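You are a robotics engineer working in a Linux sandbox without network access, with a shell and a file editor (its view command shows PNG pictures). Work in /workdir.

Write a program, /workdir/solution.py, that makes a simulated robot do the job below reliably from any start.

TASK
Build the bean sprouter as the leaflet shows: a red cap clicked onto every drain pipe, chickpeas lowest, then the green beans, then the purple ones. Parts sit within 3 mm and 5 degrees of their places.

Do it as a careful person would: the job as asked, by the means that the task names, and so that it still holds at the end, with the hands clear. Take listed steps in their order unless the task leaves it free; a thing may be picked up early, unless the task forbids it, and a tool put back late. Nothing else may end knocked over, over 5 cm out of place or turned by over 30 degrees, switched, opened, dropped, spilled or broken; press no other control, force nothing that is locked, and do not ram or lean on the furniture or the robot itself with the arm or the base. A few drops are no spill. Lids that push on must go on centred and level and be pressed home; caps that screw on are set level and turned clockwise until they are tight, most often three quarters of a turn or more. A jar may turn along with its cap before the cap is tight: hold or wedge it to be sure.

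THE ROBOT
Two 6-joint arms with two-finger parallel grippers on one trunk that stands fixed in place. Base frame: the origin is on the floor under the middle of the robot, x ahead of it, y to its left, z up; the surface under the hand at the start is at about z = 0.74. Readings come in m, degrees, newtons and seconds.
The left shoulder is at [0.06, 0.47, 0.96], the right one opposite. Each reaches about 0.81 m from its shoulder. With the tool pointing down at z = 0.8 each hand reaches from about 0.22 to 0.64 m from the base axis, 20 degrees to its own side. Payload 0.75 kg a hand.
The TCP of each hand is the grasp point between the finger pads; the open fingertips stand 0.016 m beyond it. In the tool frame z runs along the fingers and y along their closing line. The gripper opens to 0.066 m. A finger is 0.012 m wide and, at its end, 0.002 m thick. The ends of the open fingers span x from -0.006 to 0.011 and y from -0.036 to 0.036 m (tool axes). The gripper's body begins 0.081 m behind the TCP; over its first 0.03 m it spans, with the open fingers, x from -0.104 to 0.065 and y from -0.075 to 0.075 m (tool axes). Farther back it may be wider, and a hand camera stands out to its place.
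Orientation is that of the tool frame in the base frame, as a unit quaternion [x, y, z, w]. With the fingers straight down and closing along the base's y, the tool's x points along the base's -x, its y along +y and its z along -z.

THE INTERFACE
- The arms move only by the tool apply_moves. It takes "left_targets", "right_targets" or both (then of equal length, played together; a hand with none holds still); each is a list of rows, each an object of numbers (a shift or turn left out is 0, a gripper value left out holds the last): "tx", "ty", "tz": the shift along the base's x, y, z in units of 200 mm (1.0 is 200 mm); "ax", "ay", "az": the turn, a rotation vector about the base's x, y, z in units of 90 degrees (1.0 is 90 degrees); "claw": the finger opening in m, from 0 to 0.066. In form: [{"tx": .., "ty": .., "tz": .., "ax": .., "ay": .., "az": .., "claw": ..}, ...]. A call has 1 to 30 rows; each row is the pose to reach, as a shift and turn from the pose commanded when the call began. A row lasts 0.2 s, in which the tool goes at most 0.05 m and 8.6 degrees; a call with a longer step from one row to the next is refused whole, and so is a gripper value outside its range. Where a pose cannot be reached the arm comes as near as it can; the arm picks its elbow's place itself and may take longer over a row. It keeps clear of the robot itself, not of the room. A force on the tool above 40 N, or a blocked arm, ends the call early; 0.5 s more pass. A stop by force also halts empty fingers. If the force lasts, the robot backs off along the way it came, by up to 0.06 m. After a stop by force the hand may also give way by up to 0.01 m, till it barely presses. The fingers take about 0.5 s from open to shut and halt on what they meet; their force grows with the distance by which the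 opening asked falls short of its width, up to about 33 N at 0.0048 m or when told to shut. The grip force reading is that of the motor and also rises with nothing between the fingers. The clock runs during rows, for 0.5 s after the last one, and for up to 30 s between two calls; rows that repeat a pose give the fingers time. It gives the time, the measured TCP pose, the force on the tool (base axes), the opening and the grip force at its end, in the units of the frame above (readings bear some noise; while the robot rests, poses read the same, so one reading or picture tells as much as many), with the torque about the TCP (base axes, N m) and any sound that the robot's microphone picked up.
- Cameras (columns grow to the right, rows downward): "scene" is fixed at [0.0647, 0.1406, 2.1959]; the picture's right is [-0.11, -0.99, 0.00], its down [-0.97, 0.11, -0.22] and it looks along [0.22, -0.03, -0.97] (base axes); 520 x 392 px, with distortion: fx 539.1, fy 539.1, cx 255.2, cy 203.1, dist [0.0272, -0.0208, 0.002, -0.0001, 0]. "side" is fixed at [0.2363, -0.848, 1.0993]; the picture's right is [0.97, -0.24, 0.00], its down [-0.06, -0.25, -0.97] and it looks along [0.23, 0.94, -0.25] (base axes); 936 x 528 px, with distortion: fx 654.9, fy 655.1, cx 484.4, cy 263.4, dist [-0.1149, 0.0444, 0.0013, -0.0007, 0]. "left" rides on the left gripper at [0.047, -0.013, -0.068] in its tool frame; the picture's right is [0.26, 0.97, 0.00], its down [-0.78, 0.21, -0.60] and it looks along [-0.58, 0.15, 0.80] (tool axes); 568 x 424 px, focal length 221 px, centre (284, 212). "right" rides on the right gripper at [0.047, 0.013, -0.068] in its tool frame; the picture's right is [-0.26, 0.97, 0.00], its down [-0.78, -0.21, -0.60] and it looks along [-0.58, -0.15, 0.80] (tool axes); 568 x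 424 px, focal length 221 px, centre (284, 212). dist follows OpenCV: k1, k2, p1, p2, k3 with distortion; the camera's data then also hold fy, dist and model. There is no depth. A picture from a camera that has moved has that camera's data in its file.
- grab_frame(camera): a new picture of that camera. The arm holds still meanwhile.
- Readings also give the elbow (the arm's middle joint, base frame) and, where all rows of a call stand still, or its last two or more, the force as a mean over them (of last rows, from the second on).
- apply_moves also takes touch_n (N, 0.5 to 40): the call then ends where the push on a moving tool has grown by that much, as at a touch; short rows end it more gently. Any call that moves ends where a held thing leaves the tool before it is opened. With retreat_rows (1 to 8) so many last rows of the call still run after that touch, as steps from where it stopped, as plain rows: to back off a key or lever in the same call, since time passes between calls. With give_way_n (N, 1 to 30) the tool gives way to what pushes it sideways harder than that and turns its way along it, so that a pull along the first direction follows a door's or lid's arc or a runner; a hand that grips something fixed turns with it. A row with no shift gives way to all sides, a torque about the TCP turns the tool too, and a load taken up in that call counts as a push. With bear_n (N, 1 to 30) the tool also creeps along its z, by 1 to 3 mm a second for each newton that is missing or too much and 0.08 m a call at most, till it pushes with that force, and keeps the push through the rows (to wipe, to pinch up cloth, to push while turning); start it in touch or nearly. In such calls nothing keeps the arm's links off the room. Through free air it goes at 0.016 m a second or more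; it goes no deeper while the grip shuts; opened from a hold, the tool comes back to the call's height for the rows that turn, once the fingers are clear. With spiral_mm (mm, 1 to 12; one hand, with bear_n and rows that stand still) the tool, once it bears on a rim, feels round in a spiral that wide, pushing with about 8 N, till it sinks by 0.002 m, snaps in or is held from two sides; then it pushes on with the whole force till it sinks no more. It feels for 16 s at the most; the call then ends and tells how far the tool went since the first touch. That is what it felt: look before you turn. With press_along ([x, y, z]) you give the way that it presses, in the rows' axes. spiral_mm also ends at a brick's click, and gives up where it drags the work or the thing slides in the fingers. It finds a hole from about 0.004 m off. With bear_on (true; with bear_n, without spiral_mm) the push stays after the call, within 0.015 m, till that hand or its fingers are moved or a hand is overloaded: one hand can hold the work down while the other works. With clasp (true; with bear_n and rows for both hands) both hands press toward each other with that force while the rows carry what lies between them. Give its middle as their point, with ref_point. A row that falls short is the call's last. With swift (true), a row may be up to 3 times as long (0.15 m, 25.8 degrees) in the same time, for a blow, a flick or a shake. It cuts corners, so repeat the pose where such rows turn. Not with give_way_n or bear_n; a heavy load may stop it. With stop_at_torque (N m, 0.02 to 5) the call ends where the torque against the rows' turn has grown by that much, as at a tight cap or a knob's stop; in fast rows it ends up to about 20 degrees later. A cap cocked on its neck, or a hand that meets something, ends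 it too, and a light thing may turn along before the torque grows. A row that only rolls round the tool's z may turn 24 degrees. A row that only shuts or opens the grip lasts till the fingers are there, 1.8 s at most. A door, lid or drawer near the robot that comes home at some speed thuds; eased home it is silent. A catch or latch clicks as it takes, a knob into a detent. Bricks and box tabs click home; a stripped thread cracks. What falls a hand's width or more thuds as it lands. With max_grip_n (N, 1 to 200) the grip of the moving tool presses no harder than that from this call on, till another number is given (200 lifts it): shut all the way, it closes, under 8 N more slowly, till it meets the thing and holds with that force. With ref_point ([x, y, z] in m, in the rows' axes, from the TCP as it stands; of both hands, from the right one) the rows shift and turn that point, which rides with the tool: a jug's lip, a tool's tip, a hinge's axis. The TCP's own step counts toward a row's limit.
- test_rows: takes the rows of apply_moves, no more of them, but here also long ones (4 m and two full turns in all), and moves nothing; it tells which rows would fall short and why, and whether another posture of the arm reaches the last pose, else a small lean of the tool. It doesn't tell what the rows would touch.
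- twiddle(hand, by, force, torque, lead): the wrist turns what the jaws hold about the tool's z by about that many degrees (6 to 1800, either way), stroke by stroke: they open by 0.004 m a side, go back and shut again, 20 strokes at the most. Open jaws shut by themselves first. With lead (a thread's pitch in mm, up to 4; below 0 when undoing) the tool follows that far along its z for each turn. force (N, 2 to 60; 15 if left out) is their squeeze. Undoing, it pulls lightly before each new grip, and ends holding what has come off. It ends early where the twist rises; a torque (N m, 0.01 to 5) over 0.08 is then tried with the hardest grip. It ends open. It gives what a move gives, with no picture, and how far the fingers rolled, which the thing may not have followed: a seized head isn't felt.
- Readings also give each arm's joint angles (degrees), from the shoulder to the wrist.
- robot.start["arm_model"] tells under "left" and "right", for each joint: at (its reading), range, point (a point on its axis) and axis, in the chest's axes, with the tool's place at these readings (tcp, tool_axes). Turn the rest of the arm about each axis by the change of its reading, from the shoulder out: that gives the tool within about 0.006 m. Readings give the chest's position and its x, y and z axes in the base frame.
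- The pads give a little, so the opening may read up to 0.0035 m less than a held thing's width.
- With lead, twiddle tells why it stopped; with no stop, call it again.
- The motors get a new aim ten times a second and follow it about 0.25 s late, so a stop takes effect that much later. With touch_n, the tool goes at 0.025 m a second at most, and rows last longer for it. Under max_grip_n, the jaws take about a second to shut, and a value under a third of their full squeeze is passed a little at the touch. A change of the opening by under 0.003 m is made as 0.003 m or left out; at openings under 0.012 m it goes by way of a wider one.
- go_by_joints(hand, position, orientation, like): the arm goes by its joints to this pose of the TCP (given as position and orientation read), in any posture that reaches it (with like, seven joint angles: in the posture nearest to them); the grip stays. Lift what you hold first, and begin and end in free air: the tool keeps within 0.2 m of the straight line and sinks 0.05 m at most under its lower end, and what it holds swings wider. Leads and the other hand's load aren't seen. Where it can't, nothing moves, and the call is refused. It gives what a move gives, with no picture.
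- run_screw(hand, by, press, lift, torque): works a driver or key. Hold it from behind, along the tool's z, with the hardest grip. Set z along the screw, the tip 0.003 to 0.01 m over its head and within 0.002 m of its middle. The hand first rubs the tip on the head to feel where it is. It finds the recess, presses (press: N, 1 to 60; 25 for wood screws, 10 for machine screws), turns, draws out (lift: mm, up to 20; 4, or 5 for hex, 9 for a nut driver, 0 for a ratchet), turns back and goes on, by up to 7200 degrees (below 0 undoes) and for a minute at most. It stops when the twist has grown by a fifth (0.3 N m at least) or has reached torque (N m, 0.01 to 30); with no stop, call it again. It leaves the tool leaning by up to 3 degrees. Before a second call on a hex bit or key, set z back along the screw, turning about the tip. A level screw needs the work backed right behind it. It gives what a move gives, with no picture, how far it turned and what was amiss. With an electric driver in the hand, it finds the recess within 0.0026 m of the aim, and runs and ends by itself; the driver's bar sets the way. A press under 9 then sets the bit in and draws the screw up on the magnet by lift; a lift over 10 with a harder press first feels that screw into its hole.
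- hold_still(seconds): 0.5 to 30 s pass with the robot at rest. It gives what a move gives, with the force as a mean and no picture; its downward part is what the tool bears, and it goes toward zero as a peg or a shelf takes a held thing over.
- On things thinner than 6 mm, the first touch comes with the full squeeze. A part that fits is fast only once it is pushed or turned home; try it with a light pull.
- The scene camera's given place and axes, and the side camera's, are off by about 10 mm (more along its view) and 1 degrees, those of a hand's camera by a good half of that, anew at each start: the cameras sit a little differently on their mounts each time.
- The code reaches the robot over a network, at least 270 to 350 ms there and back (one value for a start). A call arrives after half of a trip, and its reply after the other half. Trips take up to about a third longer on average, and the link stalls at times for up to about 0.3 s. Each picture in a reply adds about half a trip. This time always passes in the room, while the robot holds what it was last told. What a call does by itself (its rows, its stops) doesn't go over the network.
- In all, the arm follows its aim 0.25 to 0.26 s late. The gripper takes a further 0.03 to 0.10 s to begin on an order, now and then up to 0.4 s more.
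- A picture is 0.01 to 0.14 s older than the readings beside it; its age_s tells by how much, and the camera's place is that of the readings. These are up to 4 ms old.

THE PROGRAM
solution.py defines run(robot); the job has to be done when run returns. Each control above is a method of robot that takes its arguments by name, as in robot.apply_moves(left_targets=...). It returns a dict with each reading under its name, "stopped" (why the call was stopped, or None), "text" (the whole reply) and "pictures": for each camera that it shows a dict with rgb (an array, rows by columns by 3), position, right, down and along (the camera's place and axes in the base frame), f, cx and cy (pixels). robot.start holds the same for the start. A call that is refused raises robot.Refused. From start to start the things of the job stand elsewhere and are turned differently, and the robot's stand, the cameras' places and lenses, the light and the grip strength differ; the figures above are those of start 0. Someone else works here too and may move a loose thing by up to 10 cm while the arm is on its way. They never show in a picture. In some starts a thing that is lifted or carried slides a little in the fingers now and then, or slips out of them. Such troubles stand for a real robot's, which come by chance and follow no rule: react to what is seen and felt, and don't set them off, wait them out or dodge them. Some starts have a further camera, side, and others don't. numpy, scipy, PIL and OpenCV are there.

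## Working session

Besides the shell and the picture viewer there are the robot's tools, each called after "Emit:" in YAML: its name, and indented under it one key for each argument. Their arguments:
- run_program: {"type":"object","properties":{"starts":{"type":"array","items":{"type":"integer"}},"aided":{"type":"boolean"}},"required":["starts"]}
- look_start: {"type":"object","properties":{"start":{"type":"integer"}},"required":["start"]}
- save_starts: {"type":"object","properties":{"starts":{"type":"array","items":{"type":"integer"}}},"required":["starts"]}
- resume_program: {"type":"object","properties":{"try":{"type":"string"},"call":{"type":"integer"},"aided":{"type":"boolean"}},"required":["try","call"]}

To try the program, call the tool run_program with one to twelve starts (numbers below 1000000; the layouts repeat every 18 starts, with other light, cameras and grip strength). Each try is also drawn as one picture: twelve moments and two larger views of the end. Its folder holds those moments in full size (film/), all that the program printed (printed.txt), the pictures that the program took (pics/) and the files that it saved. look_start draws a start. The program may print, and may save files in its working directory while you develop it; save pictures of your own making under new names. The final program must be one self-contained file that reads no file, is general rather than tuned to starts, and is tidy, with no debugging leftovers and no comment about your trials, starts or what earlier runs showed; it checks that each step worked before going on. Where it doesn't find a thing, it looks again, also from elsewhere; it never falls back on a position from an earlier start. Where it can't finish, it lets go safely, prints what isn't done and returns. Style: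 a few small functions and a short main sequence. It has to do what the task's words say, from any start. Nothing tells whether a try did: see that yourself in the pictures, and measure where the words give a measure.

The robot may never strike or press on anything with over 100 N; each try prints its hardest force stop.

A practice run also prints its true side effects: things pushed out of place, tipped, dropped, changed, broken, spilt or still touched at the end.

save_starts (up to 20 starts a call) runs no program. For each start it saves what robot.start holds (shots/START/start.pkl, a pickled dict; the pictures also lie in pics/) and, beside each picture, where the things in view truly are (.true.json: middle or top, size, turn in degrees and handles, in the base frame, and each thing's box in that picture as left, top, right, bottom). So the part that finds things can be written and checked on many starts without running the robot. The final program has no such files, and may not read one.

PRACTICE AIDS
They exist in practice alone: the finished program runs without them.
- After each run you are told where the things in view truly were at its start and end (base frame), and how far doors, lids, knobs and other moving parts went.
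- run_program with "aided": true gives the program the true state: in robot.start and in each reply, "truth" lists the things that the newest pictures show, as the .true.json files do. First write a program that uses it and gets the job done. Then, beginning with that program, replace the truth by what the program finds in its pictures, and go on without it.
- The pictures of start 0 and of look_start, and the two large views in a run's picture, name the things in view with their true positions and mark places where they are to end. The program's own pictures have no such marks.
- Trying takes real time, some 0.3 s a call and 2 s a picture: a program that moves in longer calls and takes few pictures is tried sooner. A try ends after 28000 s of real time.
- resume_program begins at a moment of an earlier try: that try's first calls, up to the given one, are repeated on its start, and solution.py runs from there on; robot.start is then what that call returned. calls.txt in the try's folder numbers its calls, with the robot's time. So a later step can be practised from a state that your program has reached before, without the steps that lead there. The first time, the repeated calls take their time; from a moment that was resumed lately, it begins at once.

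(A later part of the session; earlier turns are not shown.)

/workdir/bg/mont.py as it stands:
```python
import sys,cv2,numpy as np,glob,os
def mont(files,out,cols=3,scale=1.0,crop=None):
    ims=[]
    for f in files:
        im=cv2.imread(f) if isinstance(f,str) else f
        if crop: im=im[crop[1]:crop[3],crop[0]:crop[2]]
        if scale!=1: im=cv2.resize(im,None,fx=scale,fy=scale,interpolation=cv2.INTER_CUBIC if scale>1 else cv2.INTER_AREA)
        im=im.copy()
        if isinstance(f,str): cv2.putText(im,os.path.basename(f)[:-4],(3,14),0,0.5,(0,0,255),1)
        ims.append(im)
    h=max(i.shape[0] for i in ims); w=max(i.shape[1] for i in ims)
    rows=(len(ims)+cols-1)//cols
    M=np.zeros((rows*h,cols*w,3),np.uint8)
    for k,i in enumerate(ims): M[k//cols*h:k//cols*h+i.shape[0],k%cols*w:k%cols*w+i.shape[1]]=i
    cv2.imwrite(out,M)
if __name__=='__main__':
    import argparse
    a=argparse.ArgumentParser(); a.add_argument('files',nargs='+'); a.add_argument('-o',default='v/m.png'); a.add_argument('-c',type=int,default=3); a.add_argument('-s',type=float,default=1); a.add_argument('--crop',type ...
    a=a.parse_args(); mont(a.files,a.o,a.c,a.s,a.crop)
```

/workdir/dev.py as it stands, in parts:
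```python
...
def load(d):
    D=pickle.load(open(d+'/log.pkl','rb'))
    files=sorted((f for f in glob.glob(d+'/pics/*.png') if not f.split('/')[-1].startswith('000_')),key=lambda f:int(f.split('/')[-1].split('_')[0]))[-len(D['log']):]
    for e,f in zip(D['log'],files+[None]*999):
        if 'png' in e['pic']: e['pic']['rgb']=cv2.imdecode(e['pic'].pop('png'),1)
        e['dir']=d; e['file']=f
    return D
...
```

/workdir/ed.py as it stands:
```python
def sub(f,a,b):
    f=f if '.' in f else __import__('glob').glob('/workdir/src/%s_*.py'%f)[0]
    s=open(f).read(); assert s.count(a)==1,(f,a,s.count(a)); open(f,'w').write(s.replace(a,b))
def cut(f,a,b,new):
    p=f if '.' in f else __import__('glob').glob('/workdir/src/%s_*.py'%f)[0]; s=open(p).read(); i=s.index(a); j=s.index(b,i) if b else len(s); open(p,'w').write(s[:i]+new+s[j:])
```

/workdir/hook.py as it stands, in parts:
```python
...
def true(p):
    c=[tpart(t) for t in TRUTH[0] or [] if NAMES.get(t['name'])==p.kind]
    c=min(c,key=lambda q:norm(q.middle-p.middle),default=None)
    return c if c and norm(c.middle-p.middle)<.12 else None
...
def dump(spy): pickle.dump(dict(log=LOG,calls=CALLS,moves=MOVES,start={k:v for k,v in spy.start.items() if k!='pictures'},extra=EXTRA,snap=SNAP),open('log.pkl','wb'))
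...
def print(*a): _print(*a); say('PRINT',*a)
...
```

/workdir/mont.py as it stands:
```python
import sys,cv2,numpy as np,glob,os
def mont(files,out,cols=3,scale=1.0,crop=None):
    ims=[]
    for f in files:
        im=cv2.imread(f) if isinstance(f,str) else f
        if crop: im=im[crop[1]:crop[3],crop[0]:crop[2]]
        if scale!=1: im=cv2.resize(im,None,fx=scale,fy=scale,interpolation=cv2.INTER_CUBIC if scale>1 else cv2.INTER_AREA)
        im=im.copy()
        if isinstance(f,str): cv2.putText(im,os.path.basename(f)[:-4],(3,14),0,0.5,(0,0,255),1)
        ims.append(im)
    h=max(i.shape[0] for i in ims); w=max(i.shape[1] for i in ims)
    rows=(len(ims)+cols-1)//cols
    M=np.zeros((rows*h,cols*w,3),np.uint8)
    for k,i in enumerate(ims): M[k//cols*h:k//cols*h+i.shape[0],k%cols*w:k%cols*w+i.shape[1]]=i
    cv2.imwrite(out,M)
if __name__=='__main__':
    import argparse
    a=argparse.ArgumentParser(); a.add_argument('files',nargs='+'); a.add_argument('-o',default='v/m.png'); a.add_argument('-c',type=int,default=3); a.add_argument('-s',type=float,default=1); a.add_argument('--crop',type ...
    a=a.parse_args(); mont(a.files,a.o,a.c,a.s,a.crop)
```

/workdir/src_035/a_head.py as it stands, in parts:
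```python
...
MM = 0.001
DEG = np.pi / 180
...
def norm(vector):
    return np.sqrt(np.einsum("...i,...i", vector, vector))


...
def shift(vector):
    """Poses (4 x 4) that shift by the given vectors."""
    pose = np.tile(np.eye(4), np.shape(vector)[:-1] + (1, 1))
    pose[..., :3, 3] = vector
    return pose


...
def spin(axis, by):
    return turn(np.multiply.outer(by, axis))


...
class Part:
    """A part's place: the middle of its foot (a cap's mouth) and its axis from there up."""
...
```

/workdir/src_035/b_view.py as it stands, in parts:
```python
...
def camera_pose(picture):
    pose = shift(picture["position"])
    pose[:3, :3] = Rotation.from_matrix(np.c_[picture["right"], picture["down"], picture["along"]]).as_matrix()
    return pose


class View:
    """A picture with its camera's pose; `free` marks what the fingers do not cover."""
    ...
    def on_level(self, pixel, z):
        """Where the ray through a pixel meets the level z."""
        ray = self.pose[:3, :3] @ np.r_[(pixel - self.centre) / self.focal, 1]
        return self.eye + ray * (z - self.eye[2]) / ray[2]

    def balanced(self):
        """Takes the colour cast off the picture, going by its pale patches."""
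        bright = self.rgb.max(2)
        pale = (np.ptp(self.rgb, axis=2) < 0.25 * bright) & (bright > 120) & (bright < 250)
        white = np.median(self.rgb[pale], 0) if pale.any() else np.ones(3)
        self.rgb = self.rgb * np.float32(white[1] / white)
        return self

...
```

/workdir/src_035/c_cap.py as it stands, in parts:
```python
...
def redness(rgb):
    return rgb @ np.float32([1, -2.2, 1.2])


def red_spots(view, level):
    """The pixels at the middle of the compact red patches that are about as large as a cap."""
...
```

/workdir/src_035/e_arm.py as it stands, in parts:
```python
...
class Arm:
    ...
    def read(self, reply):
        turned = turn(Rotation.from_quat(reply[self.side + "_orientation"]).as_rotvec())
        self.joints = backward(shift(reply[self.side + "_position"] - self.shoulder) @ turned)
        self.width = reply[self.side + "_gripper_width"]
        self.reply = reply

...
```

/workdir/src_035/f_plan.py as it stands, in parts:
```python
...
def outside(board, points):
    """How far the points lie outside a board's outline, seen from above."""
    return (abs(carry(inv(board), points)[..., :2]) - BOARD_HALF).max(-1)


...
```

View /workdir/v/m.png

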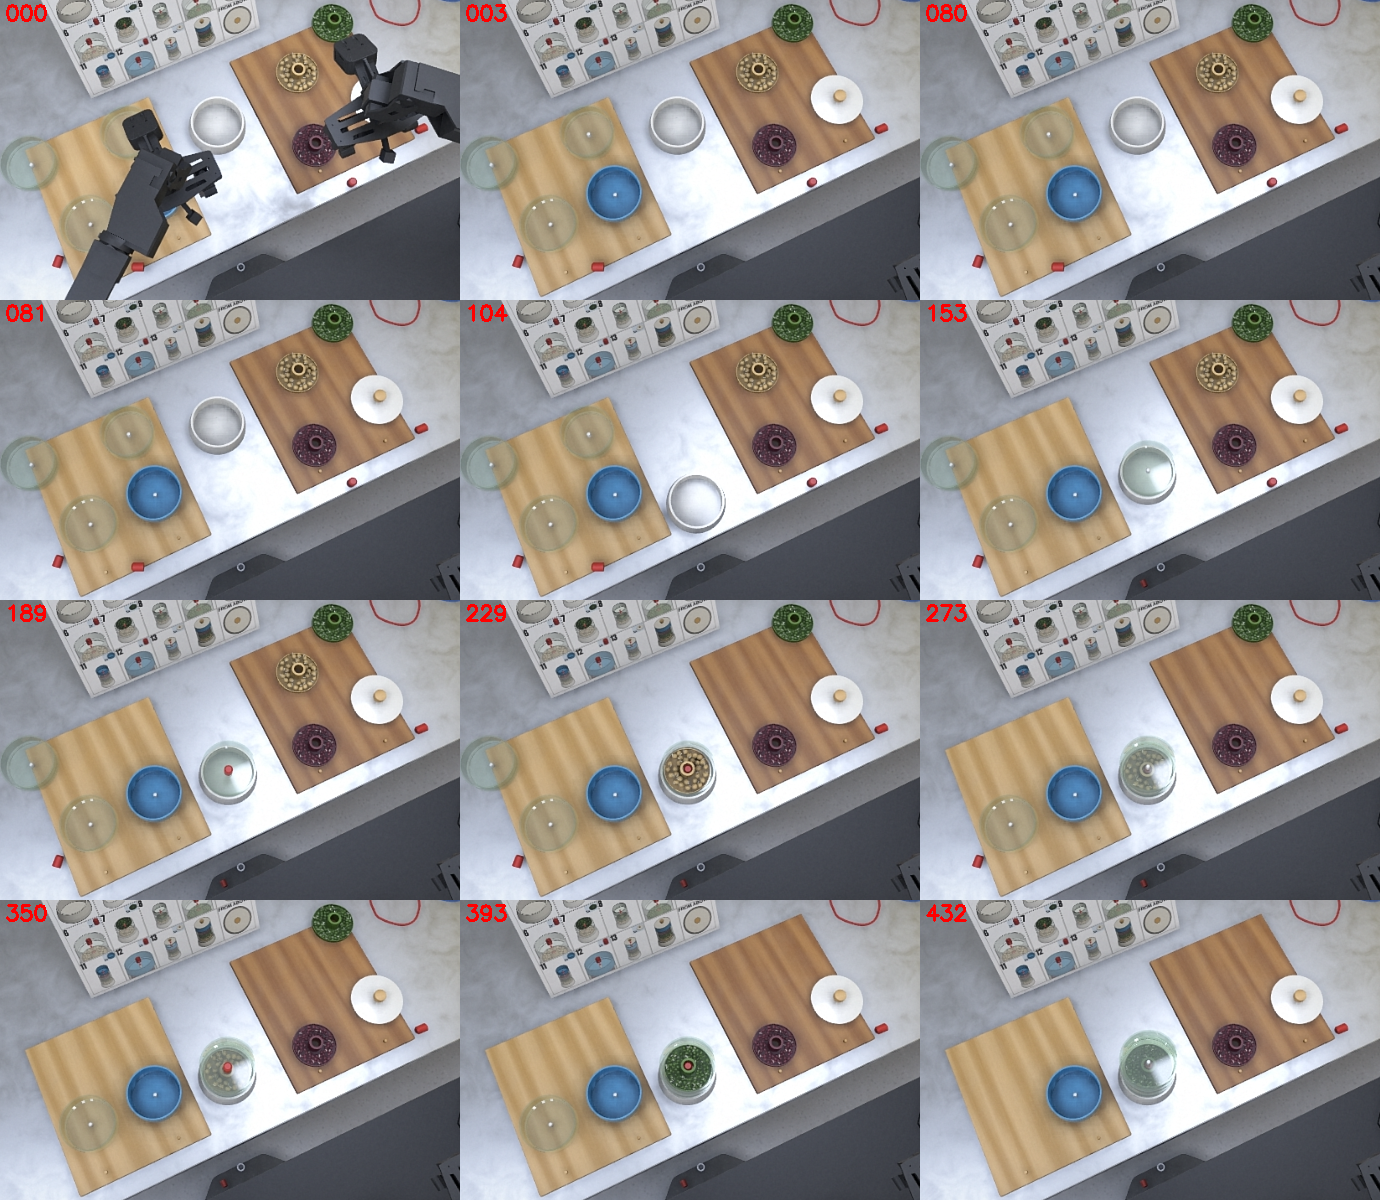

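```bash
cd /workdir && export OMP_NUM_THREADS=1 && sed -n 100,150p runs/035_start210/calls.txt | tr '\n' ';'; echo; python3 - <<'EOF'
import glob,cv2,json,numpy as np
from mont import mont
F=sorted(glob.glob('/workdir/runs/035_start210/pics/*.png'),key=lambda f:int(f.split('/')[-1].split('_')[0]))
ims=[]
for f in F:
    n=int(f.split('/')[-1].split('_')[0])
    if 104<n<153:
        j=json.load(open(f[:-4]+'.json')); print(f.split('/')[-1],np.round(j['position'],3),np.round(j['along'],2))
        im=cv2.resize(cv2.imread(f),None,fx=.8,fy=.8,interpolation=cv2.INTER_AREA); cv2.putText(im,f.split('/')[-1][:-4],(5,20),0,.7,(0,0,255),2); ims.append(im)
mont(ims,'/workdir/v/m.png',3)
EOF
```

```text
100 262.2 s apply_moves;101 262.6 s grab_frame;102 265.5 s apply_moves;103 267.8 s apply_moves;104 269.8 s apply_moves;105 272.9 s apply_moves;106 273.2 s grab_frame;107 277.7 s apply_moves;108 279.7 s apply_moves;109 280.1 s grab_frame;110 283.3 s apply_moves;111 285.0 s apply_moves;112 286.7 s apply_moves;113 292.0 s apply_moves;114 297.1 s apply_moves;115 302.4 s apply_moves;116 307.4 s apply_moves;117 309.2 s apply_moves;118 311.7 s apply_moves;119 313.7 s apply_moves;120 314.1 s grab_frame;121 318.7 s apply_moves;122 319.8 s go_by_joints;123 320.1 s grab_frame;124 325.6 s apply_moves;125 325.9 s grab_frame;126 331.0 s apply_moves;127 332.2 s go_by_joints;128 335.8 s apply_moves;129 336.2 s grab_frame;130 340.5 s apply_moves;131 341.7 s go_by_joints;132 345.6 s apply_moves;133 345.9 s grab_frame;134 351.2 s apply_moves;135 351.6 s grab_frame;136 355.0 s apply_moves;137 357.2 s apply_moves;138 359.1 s apply_moves;139 361.8 s apply_moves;140 362.2 s grab_frame;141 367.8 s apply_moves;142 369.8 s apply_moves;143 370.1 s grab_frame;144 372.4 s apply_moves;145 374.9 s apply_moves;146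 377.5 s apply_moves;147 380.2 s apply_moves;148 385.5 s apply_moves;149 390.5 s apply_moves;150 392.4 s apply_moves;
106_left.png [0.538 0.198 0.958] [-0.28 -0.44 -0.85]
111_right.png [ 0.282 -0.046  0.903] [ 0.58  0.17 -0.79]
113_right.png [ 0.33  -0.056  0.951] [-0.01  0.59 -0.81]
115_right.png [ 0.316 -0.06   0.95 ] [-0.17  0.56 -0.81]
118_right.png [ 0.38  -0.073  0.953] [-0.17  0.56 -0.81]
124_left.png [ 0.395 -0.008  0.946] [-0.09  0.33 -0.94]
127_left.png [0.553 0.211 0.919] [-0.35 -0.39 -0.85]
133_left.png [0.554 0.211 0.921] [-0.36 -0.39 -0.85]
136_left.png [0.396 0.052 0.924] [-0.4  -0.35 -0.85]
149_left.png [0.404 0.039 0.989] [-0.47 -0.24 -0.85]
```

View /workdir/v/m.png

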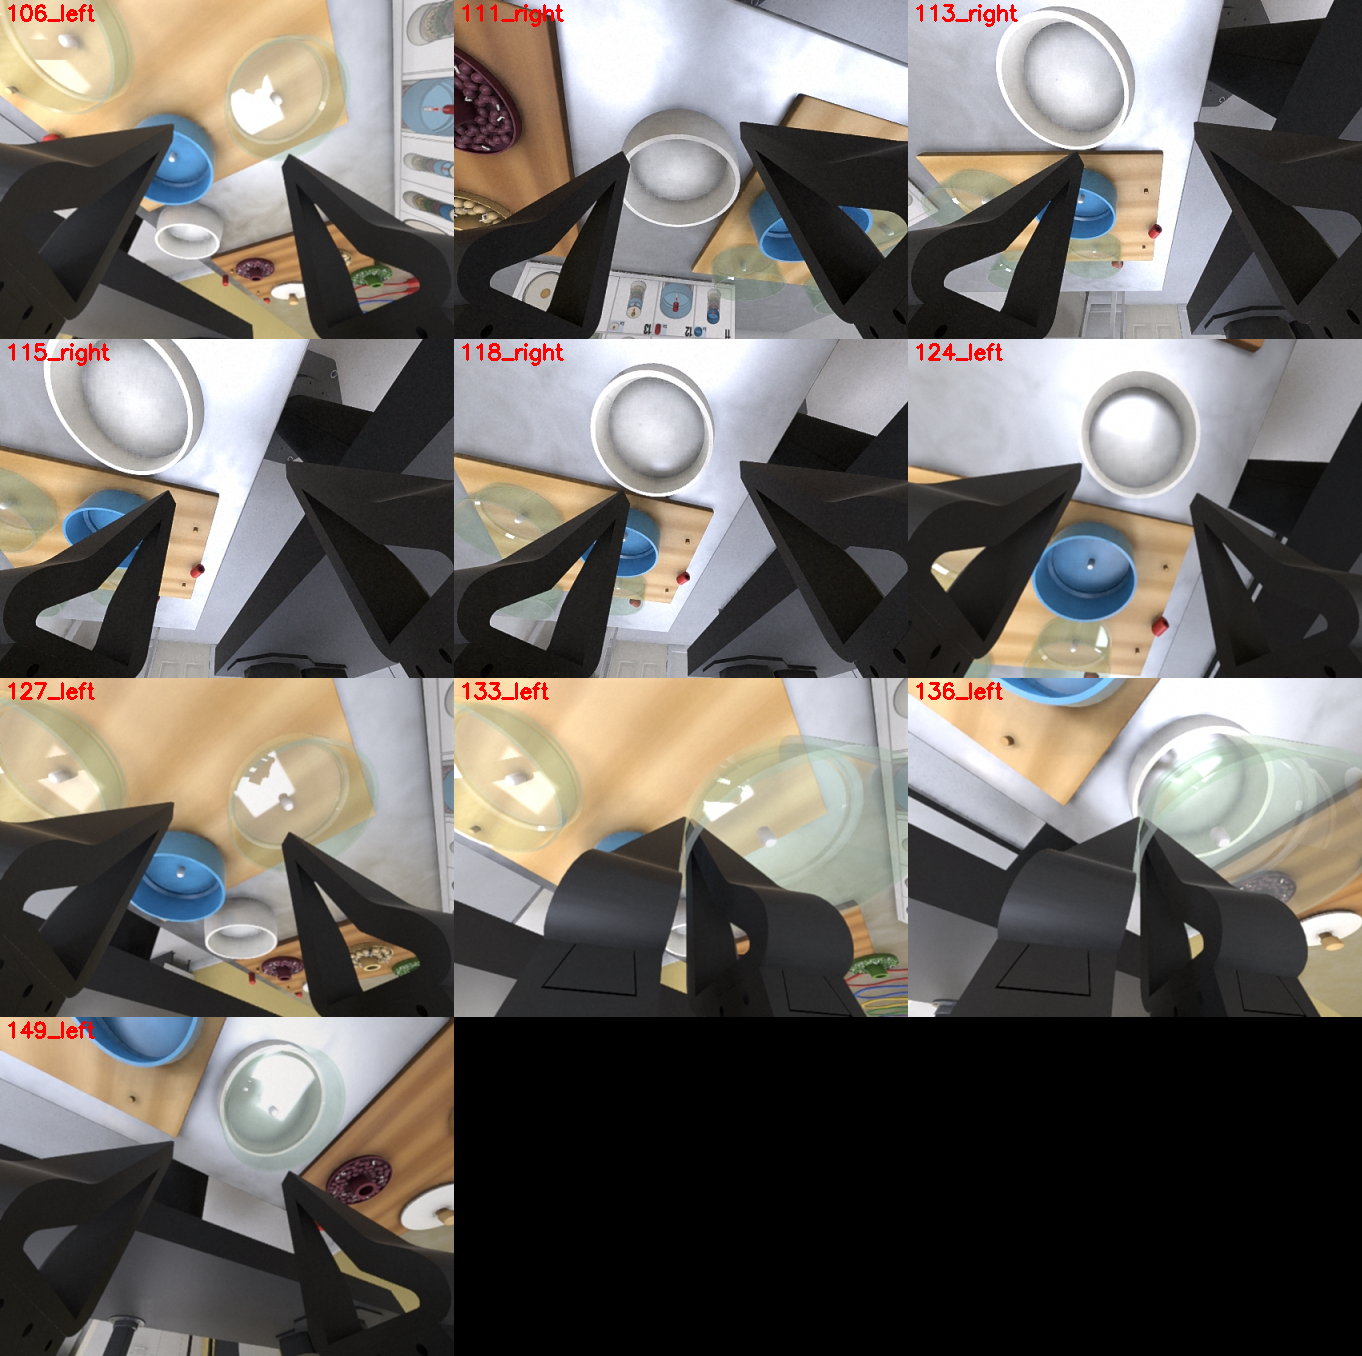

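```bash
cd /workdir && export OMP_NUM_THREADS=1 OPENBLAS_NUM_THREADS=1 && cat > t89.py <<'EOF'
exec(open('dev.py').read())
np.set_printoptions(precision=2)
def sv(f):
    j=json.load(open(f[:-4]+'.json')); j['rgb']=cv2.imread(f)[:,:,::-1]; return View(j,camera_pose(j))
ims=[]
for n in ('000','003','080','081','104'):
    v=sv(f'runs/035_start210/pics/{n}_scene.png').balanced(); out=[]
    for p in red_spots(v,.761):
        if v.on_level(p,.761)[0]<.45:
            w=redness(cv2.getRectSubPix(v.rgb,(15,15),p.round().tolist())).clip(15)-15; yy,xx=np.mgrid[-7:8,-7:8]
            out.append((v.on_level(p.round()+[(w*xx).sum()/w.sum(),(w*yy).sum()/w.sum()],.761)[:2]/MM).round(1).tolist())
    print(n,out)
for n in ('113_right','118_right','124_left'):
    v=sv(f'runs/035_start210/pics/{n}.png')
    p=min(red_spots(v,.761),key=lambda p:norm(v.on_level(p,.761)[:2]-[.294,.228]))
    ims.append(cv2.resize(cv2.getRectSubPix(v.rgb,(101,101),p.tolist())[...,::-1].astype(np.uint8),None,fx=4,fy=4,interpolation=cv2.INTER_CUBIC))
import os
print(sorted(os.listdir('runs/035_start210/film')))
early=[f for f in sorted(glob.glob('runs/035_start210/pics/0[0-7]*left.png'))]
for f in early:
    v=sv(f); S=[p for p in red_spots(v,.761) if norm(v.on_level(p,.761)[:2]-[.294,.228])<.04]
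    if S and len(ims)<6: print(f); ims.append(cv2.resize(cv2.getRectSubPix(v.rgb,(101,101),S[0].tolist())[...,::-1].astype(np.uint8),None,fx=4,fy=4,interpolation=cv2.INTER_CUBIC))
mont(ims,'v/m.png',3)
# this cap in aided runs of the same layout
for d in sorted(glob.glob('runs/0[123]*_start*')):
    if int(d.split('start')[1].split('.')[0])%18==12:
        try: D=pickle.load(open(d+'/log.pkl','rb'))
        except Exception: continue
        tr=[(e['n'],(np.array(t['centre'])/MM).round().tolist(),t.get('yaw')) for e in D.get('log',[]) if e['cam']=='scene' and e.get('truth') for t in e['truth'] if t['name']=='siphon cap' and norm(np.array(t['centre'][:2])-[.294,.228])<.04]
        print(d,tr)
EOF
python3 t89.py
```

```text
000 [[307.1, -444.9], [267.9, -250.6], [379.0, 365.6], [300.0, 224.6]]
003 [[307.5, -444.5], [267.9, -250.7], [379.0, 365.6], [300.0, 224.4]]
080 [[307.5, -444.5], [267.9, -250.8], [378.9, 365.7], [300.0, 224.4]]
081 [[307.5, -444.5], [268.0, -250.8], [378.9, 365.8], [300.0, 224.4]]
104 [[307.4, -444.5], [267.9, -250.8], [379.0, 365.8], [300.0, 224.5]]
['00_0s.png', '01_92s.png', '02_189s.png', '03_341s.png', '04_596s.png', '05_807s.png', '06_925s.png', '07_1157s.png', '08_1403s.png', '09_1544s.png', '10_1623s.png', '11_1740s.png']
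runs/035_start210/pics/000_left.png
runs/035_start210/pics/023_left.png
runs/013_start48 [(3, [294.0, 228.0, 761.0], 64.0)]
runs/015_start12 [(3, [294.0, 228.0, 761.0], 64.0), (61, [294.0, 228.0, 761.0], 64.0), (78, [294.0, 228.0, 761.0], 64.0), (100, [294.0, 228.0, 761.0], 64.0), (124, [297.0, 226.0, 761.0], -28.0)]
runs/022_start84 [(3, [294.0, 228.0, 761.0], 64.0), (62, [294.0, 228.0, 761.0], 64.0), (79, [294.0, 228.0, 761.0], 64.0), (106, [294.0, 228.0, 761.0], 60.0)]
runs/030_start138 [(3, [294.0, 228.0, 761.0], 64.0), (62, [294.0, 228.0, 761.0], -14.0), (63, [294.0, 228.0, 761.0], -14.0), (121, [294.0, 228.0, 761.0], -14.0), (122, [294.0, 228.0, 761.0], -14.0), (148, [294.0, 228.0, 761.0], -14.0), (176, [297.0, 226.0, 761.0], -28.0)]
runs/032_start156 [(3, [294.0, 228.0, 761.0], 64.0), (61, [294.0, 228.0, 761.0], 64.0), (62, [294.0, 228.0, 761.0], 64.0), (80, [294.0, 228.0, 761.0], 64.0), (113, [297.0, 226.0, 761.0], -28.0)]
```

View /workdir/v/m.png

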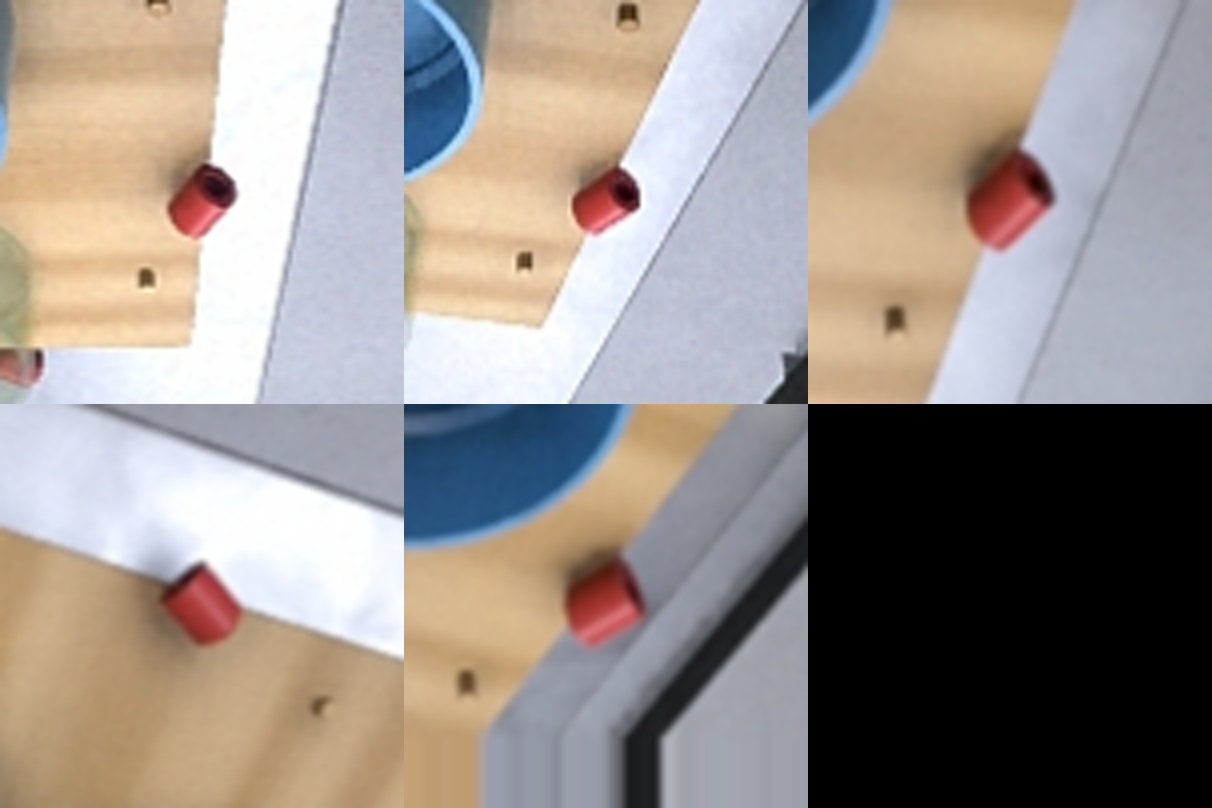

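```bash
cd /workdir && export OMP_NUM_THREADS=1 OPENBLAS_NUM_THREADS=1 && cat > t90.py <<'EOF'
import pickle,glob,numpy as np,collections
norm=np.linalg.norm
out=[]
for d in sorted(glob.glob('runs/0[23]*_start*')):
    if int(d[5:8])<22 or d[5:8] in('033',): continue
    try: D=pickle.load(open(d+'/log.pkl','rb'))
    except Exception: continue
    L=[e for e in D['log'] if e.get('truth')]
    if not L: continue
    calls={c['n']:c for c in D['calls']}
    caps=[dict(p=np.array(t['centre']),n=L[0]['n'],live=True,t=t) for t in L[0]['truth'] if t['name']=='siphon cap']
    boards=[t for t in L[0]['truth'] if 'board' in t['name']]
    for e in L[1:]:
        seen=[t for t in e['truth'] if t['name']=='siphon cap']
        for c in caps:
            if not c['live']: continue
            tips=[norm(np.array(calls[k]['r'][s+'_position'])-c['p']) for k in range(c['n'],e['n']) if k in calls for s in('left','right')]
            if tips and min(tips)<.04: c['live']=False; continue
            near=[t for t in seen if norm(np.array(t['centre'])-c['p'])<.025]
            if near:
                t=min(near,key=lambda t:norm(np.array(t['centre'])-c['p'])); mv=np.array(t['centre'])-c['p']
                if norm(mv)>.0021:
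                    acts=collections.Counter(next((f for f in calls[k]['stack'][::-1] if f in('pinch','drag','set_aside','mount','sight','pick','release')),'-') for k in range(c['n'],e['n']) if k in calls)
                    out.append((d[5:],c['n'],e['n'],(c['p']*1e3).round().tolist(),(mv*1e3).round().tolist(),dict(acts)))
                c['p']=np.array(t['centre']); c['n']=e['n']
            elif e['cam']=='scene': c['live']=False; out.append((d[5:],c['n'],e['n'],(c['p']*1e3).round().tolist(),'gone',{}))
print(len(out),collections.Counter(tuple(sorted(set(o[5])-{'-'})) for o in out).most_common())
mv=[norm(o[4]) for o in out if o[4]!='gone']; print(np.percentile(mv,[0,50,90,100]))
for o in out[::max(1,len(out)//25)]: print(o)
print([o[:4] for o in out if o[4]=='gone'])
EOF
python3 t90.py
```

```text
126 [(('pick', 'pinch'), 104), (('release', 'set_aside'), 9), ((), 5), (('sight',), 4), (('pinch',), 4)]
[3.16227766 4.12310563 4.47213595 5.09901951]
('022_start68', 92, 99, [311.0, 112.0, 761.0], [0.0, -4.0, 0.0], {'pinch': 5, 'pick': 1})
('022_start78', 5, 7, [310.0, 184.0, 761.0], [2.0, -4.0, 0.0], {'sight': 1})
('022_start85', 110, 115, [297.0, -250.0, 761.0], [4.0, 1.0, 0.0], {'pinch': 3, 'pick': 1})
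('022_start88', 261, 266, [287.0, -276.0, 761.0], [2.0, 3.0, 0.0], {'pinch': 3, 'pick': 1})
('025_start91', 92, 94, [293.0, 303.0, 761.0], [2.0, 3.0, 0.0], {'pinch': 1})
('025_start95', 115, 120, [547.0, -360.0, 761.0], [1.0, -4.0, 0.0], {'pinch': 3, 'pick': 1})
('025_start97', 205, 213, [382.0, 308.0, 761.0], 'gone', {})
('029_start113', 139, 144, [547.0, -360.0, 761.0], [1.0, -4.0, 0.0], {'pinch': 3, 'pick': 1})
('029_start115', 90, 95, [413.0, 354.0, 761.0], [-3.0, 3.0, 0.0], {'pinch': 3, 'pick': 1})
('029_start117', 93, 98, [450.0, 229.0, 761.0], [-4.0, 0.0, 0.0], {'pinch': 3, 'pick': 1})
('029_start126', 96, 101, [299.0, 262.0, 761.0], [4.0, -2.0, 0.0], {'pinch': 3, 'pick': 1})
('030_start115', 91, 97, [382.0, 308.0, 761.0], [3.0, -3.0, 0.0], {'pinch': 4, 'pick': 1})
('030_start128', 125, 131, [310.0, 321.0, 761.0], [1.0, 4.0, 0.0], {'set_aside': 2, 'release': 2, '-': 1})
('030_start132', 94, 100, [310.0, 184.0, 761.0], [2.0, -4.0, 0.0], {'pinch': 4, 'pick': 1})
('030_start133', 254, 261, [299.0, -302.0, 761.0], [4.0, 2.0, 0.0], {'pinch': 5, 'pick': 1})
('030_start139', 215, 220, [521.0, 352.0, 761.0], [4.0, -1.0, 0.0], {'pinch': 3, 'pick': 1})
('031_start140', 93, 98, [311.0, 112.0, 761.0], [0.0, -4.0, 0.0], {'pinch': 3, 'pick': 1})
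('031_start144', 91, 96, [311.0, 320.0, 761.0], [0.0, 4.0, 0.0], {'pinch': 3, 'pick': 1})
('031_start146', 91, 96, [301.0, 249.0, 761.0], [4.0, 1.0, 0.0], {'pinch': 3, 'pick': 1})
('031_start149', 142, 148, [547.0, -360.0, 761.0], [1.0, -4.0, 0.0], {'set_aside': 2, 'release': 2, '-': 1})
('032_start143', 249, 255, [292.0, 331.0, 761.0], [2.0, 3.0, 0.0], {'pinch': 4, 'pick': 1})
('032_start150', 151, 160, [310.0, 184.0, 761.0], [2.0, -4.0, 0.0], {'pinch': 7, 'pick': 1})
('032_start152', 182, 187, [342.0, -277.0, 761.0], [3.0, 3.0, 0.0], {'pinch': 3, 'pick': 1})
('032_start155', 195, 200, [304.0, 305.0, 761.0], [0.0, -4.0, 0.0], {'pinch': 3, 'pick': 1})
('034_start158', 93, 101, [311.0, 112.0, 761.0], [0.0, 4.0, 0.0], {'pinch': 6, 'pick': 1})
('034_start164', 116, 121, [310.0, 321.0, 761.0], [1.0, 4.0, 0.0], {'pinch': 3, 'pick': 1})
[('025_start97', 205, 213, [382.0, 308.0, 761.0]), ('029_start115', 269, 277, [385.0, 305.0, 761.0])]
```

```bash
cd /workdir && export OMP_NUM_THREADS=1 OPENBLAS_NUM_THREADS=1
cat > t91.py <<'EOF'
exec(open('dev.py').read())
for s in range(18):
    T=json.load(open(glob.glob(f'shots/{s}/pics/*scene*.true.json')[0])); T=T if isinstance(T,list) else T.get('things',T)
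    T2=[]
    for k in (s,s+18):
        for f in glob.glob(f'shots/{k}/pics/*.true.json'):
            for t in json.load(open(f)):
                if not any(t['name']==u['name'] and norm(np.subtract(t['centre'],u['centre']))<.003 for u in T2): T2.append(t)
    B=[shift(np.array(t['centre']))@spin(Z,(t['yaw']+90)*DEG) for t in T2 if 'board' in t['name']]
    out=[]
    for t in T2:
        if t['name']=='siphon cap' and abs(t['centre'][2]-.761)<.002:
            c=np.array(t['centre']); roll=spin(Z,t['yaw']*DEG)[:3,1]; d=-min(outside(b,c) for b in B)/MM
            way=min(next((k for k in np.arange(0,40,.5) if min(outside(b,c+sg*k*MM*roll) for b in B)>0),99) for sg in(1,-1))
            if d<20: out.append('%s edge %.1f roll %.1f'%((c[:2]/MM).round(),d,way))
    print(s,len([t for t in T2 if t['name']=='siphon cap']),out)
EOF
python3 t91.py
```

```text
Traceback (most recent call last):
  File "/workdir/t91.py", line 8, in <module>
    if not any(t['name']==u['name'] and norm(np.subtract(t['centre'],u['centre']))<.003 for u in T2): T2.append(t)
           ~~~^^^^^^^^^^^^^^^^^^^^^^^^^^^^^^^^^^^^^^^^^^^^^^^^^^^^^^^^^^^^^^^^^^^^^^^^^^^^^^^^^^^^^^
  File "/workdir/t91.py", line 8, in <genexpr>
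    if not any(t['name']==u['name'] and norm(np.subtract(t['centre'],u['centre']))<.003 for u in T2): T2.append(t)
               ~^^^^^^^^
TypeError: string indices must be integers, not 'str'
```

```bash
cd /workdir && export OMP_NUM_THREADS=1 OPENBLAS_NUM_THREADS=1 && cat > t91.py <<'EOF'
exec(open('dev.py').read())
LAY={}
for d in sorted(glob.glob('runs/0[123]*_start*')):
    try: D=pickle.load(open(d+'/log.pkl','rb')); e=[e for e in D['log'] if e['cam']=='scene' and e['truth']][0]
    except Exception: continue
    if e['n']<5 and sum('board' in t['name'] for t in e['truth'])==2: LAY[int(d.split('start')[1])%18]=e['truth']
pickle.dump(LAY,open('v/layouts.pkl','wb'))
for s,T2 in sorted(LAY.items()):
    B=[shift(np.array(t['centre']))@spin(Z,(t['yaw']+90)*DEG) for t in T2 if 'board' in t['name']]
    out=[]
    for t in T2:
        if t['name']=='siphon cap' and abs(t['centre'][2]-.761)<.002:
            c=np.array(t['centre']); roll=spin(Z,t['yaw']*DEG)[:3,1]; d=-min(outside(b,c) for b in B)/MM
            way=min(next((k for k in np.arange(0,40,.5) if min(outside(b,c+sg*k*MM*roll) for b in B)>0),99) for sg in(1,-1))
            if d<20: out.append('%s edge %.1f roll %.1f'%((c[:2]/MM).round(),d,way))
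    print(s,len([t for t in T2 if t['name']=='siphon cap']),out)
# board estimate errors relative to close looks at caps
E=[]
for d in sorted(glob.glob('runs/03[0-4]*_start*')):
    D=pickle.load(open(d+'/log.pkl','rb'))
    if not D['snap']: continue
    S=pickle.loads(D['snap'][sorted(D['snap'])[0]]); T=LAY[int(d.split('start')[1])%18]
    B=[shift(np.array(t['centre']))@spin(Z,(t['yaw']+90)*DEG) for t in T if 'board' in t['name']]
    for e in D['log']:
        if e.get('ok') and e['fit']['kind']=='cap' and e['truth']:
            p=Part(**e['fit']); c=min((np.array(t['centre']) for t in e['truth'] if t['name']=='siphon cap'),key=lambda c:norm(c-p.middle),default=None)
            if c is not None and abs(min(outside(b,c) for b in B))<.03: E.append((min(outside(b,p.middle) for b in S['boards'])-min(outside(b,c) for b in B))/MM)
print('close look: est-true of over_boards',len(E),np.percentile(E,[0,5,50,95,100]))
E=[]
for d in sorted(glob.glob('runs/03[0-4]*_start*')):
    D=pickle.load(open(d+'/log.pkl','rb'))
    if not D['snap']: continue
    S=pickle.loads(D['snap'][sorted(D['snap'])[0]]); T=LAY[int(d.split('start')[1])%18]
    B=[shift(np.array(t['centre']))@spin(Z,(t['yaw']+90)*DEG) for t in T if 'board' in t['name']]
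    for p in S['loose']:
        if p['kind']=='cap':
            c=min((np.array(t['centre']) for t in T if t['name']=='siphon cap'),key=lambda c:norm(c-p['foot']))
            if norm(c-p['foot'])<.03 and abs(min(outside(b,c) for b in B))<.03: E.append((min(outside(b,p['foot']) for b in S['boards'])-min(outside(b,c) for b in B))/MM)
print('scene: est-true of over_boards',len(E),np.percentile(E,[0,5,50,95,100]))
EOF
python3 t91.py
```

```text
Traceback (most recent call last):
  File "/workdir/t91.py", line 22, in <module>
    S=pickle.loads(D['snap'][sorted(D['snap'])[0]]); T=LAY[int(d.split('start')[1])%18]
                                                       ~~~^^^^^^^^^^^^^^^^^^^^^^^^^^^^^
KeyError: 7
```

```bash
cd /workdir && export OMP_NUM_THREADS=1 OPENBLAS_NUM_THREADS=1 && python3 - <<'EOF'
from ed import *
cut('t91.py','LAY={}','pickle.dump','''LAY={}
for d in sorted(glob.glob('runs/0[123]*_start*')):
    try: D=pickle.load(open(d+'/log.pkl','rb')); Ts=[D['start']['truth']]+[e['truth'] for e in D['log'] if e['n']<50 and e['truth']]
    except Exception: continue
    T=LAY.setdefault(int(d.split('start')[1])%18,[])
    for k,one in enumerate(Ts):
        for t in one:
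            if ('board' in t['name'] and not any(u['name']==t['name'] for u in T)) or (k<2 and t['name']=='siphon cap' and not any(norm(np.subtract(t['centre'],u['centre']))<.02 for u in T)): T.append(t)
''')
EOF
python3 t91.py
```

```text
0 4 []
1 8 ['[297. 374.] edge 7.5 roll 99.0', '[293. 303.] edge 3.5 roll 6.5', '[ 283. -206.] edge 5.0 roll 18.5']
2 4 ['[301. 249.] edge 14.6 roll 22.5']
3 4 ['[ 336. -130.] edge 11.0 roll 28.5']
4 4 []
5 4 ['[ 298. -354.] edge 8.5 roll 99.0']
6 4 ['[302. 344.] edge 11.0 roll 14.0', '[ 322. -410.] edge 7.0 roll 7.5']
7 4 ['[ 295. -220.] edge 18.5 roll 19.0']
8 5 ['[ 349. -128.] edge 9.5 roll 11.5', '[ 342. -277.] edge 2.5 roll 3.0']
9 4 ['[ 300. -290.] edge 15.0 roll 22.0', '[ 291. -196.] edge 14.2 roll 23.5']
10 5 []
11 4 ['[304. 305.] edge 14.5 roll 99.0']
12 4 ['[294. 228.] edge 4.5 roll 5.5']
13 4 ['[ 295. -102.] edge 5.5 roll 12.5', '[ 297. -250.] edge 7.5 roll 8.0']
14 4 []
15 4 ['[282. 267.] edge 2.5 roll 3.0']
16 4 ['[285. 440.] edge 2.3 roll 5.0', '[ 287. -127.] edge 14.1 roll 99.0', '[ 287. -276.] edge 8.9 roll 18.5']
17 4 ['[292. 330.] edge 8.5 roll 17.0', '[293. 233.] edge 17.9 roll 32.5']
close look: est-true of over_boards 358 [-7.  -2.8  1.   3.7  6.9]
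scene: est-true of over_boards 132 [-8.  -4.3  0.4  3.2  5.8]
```

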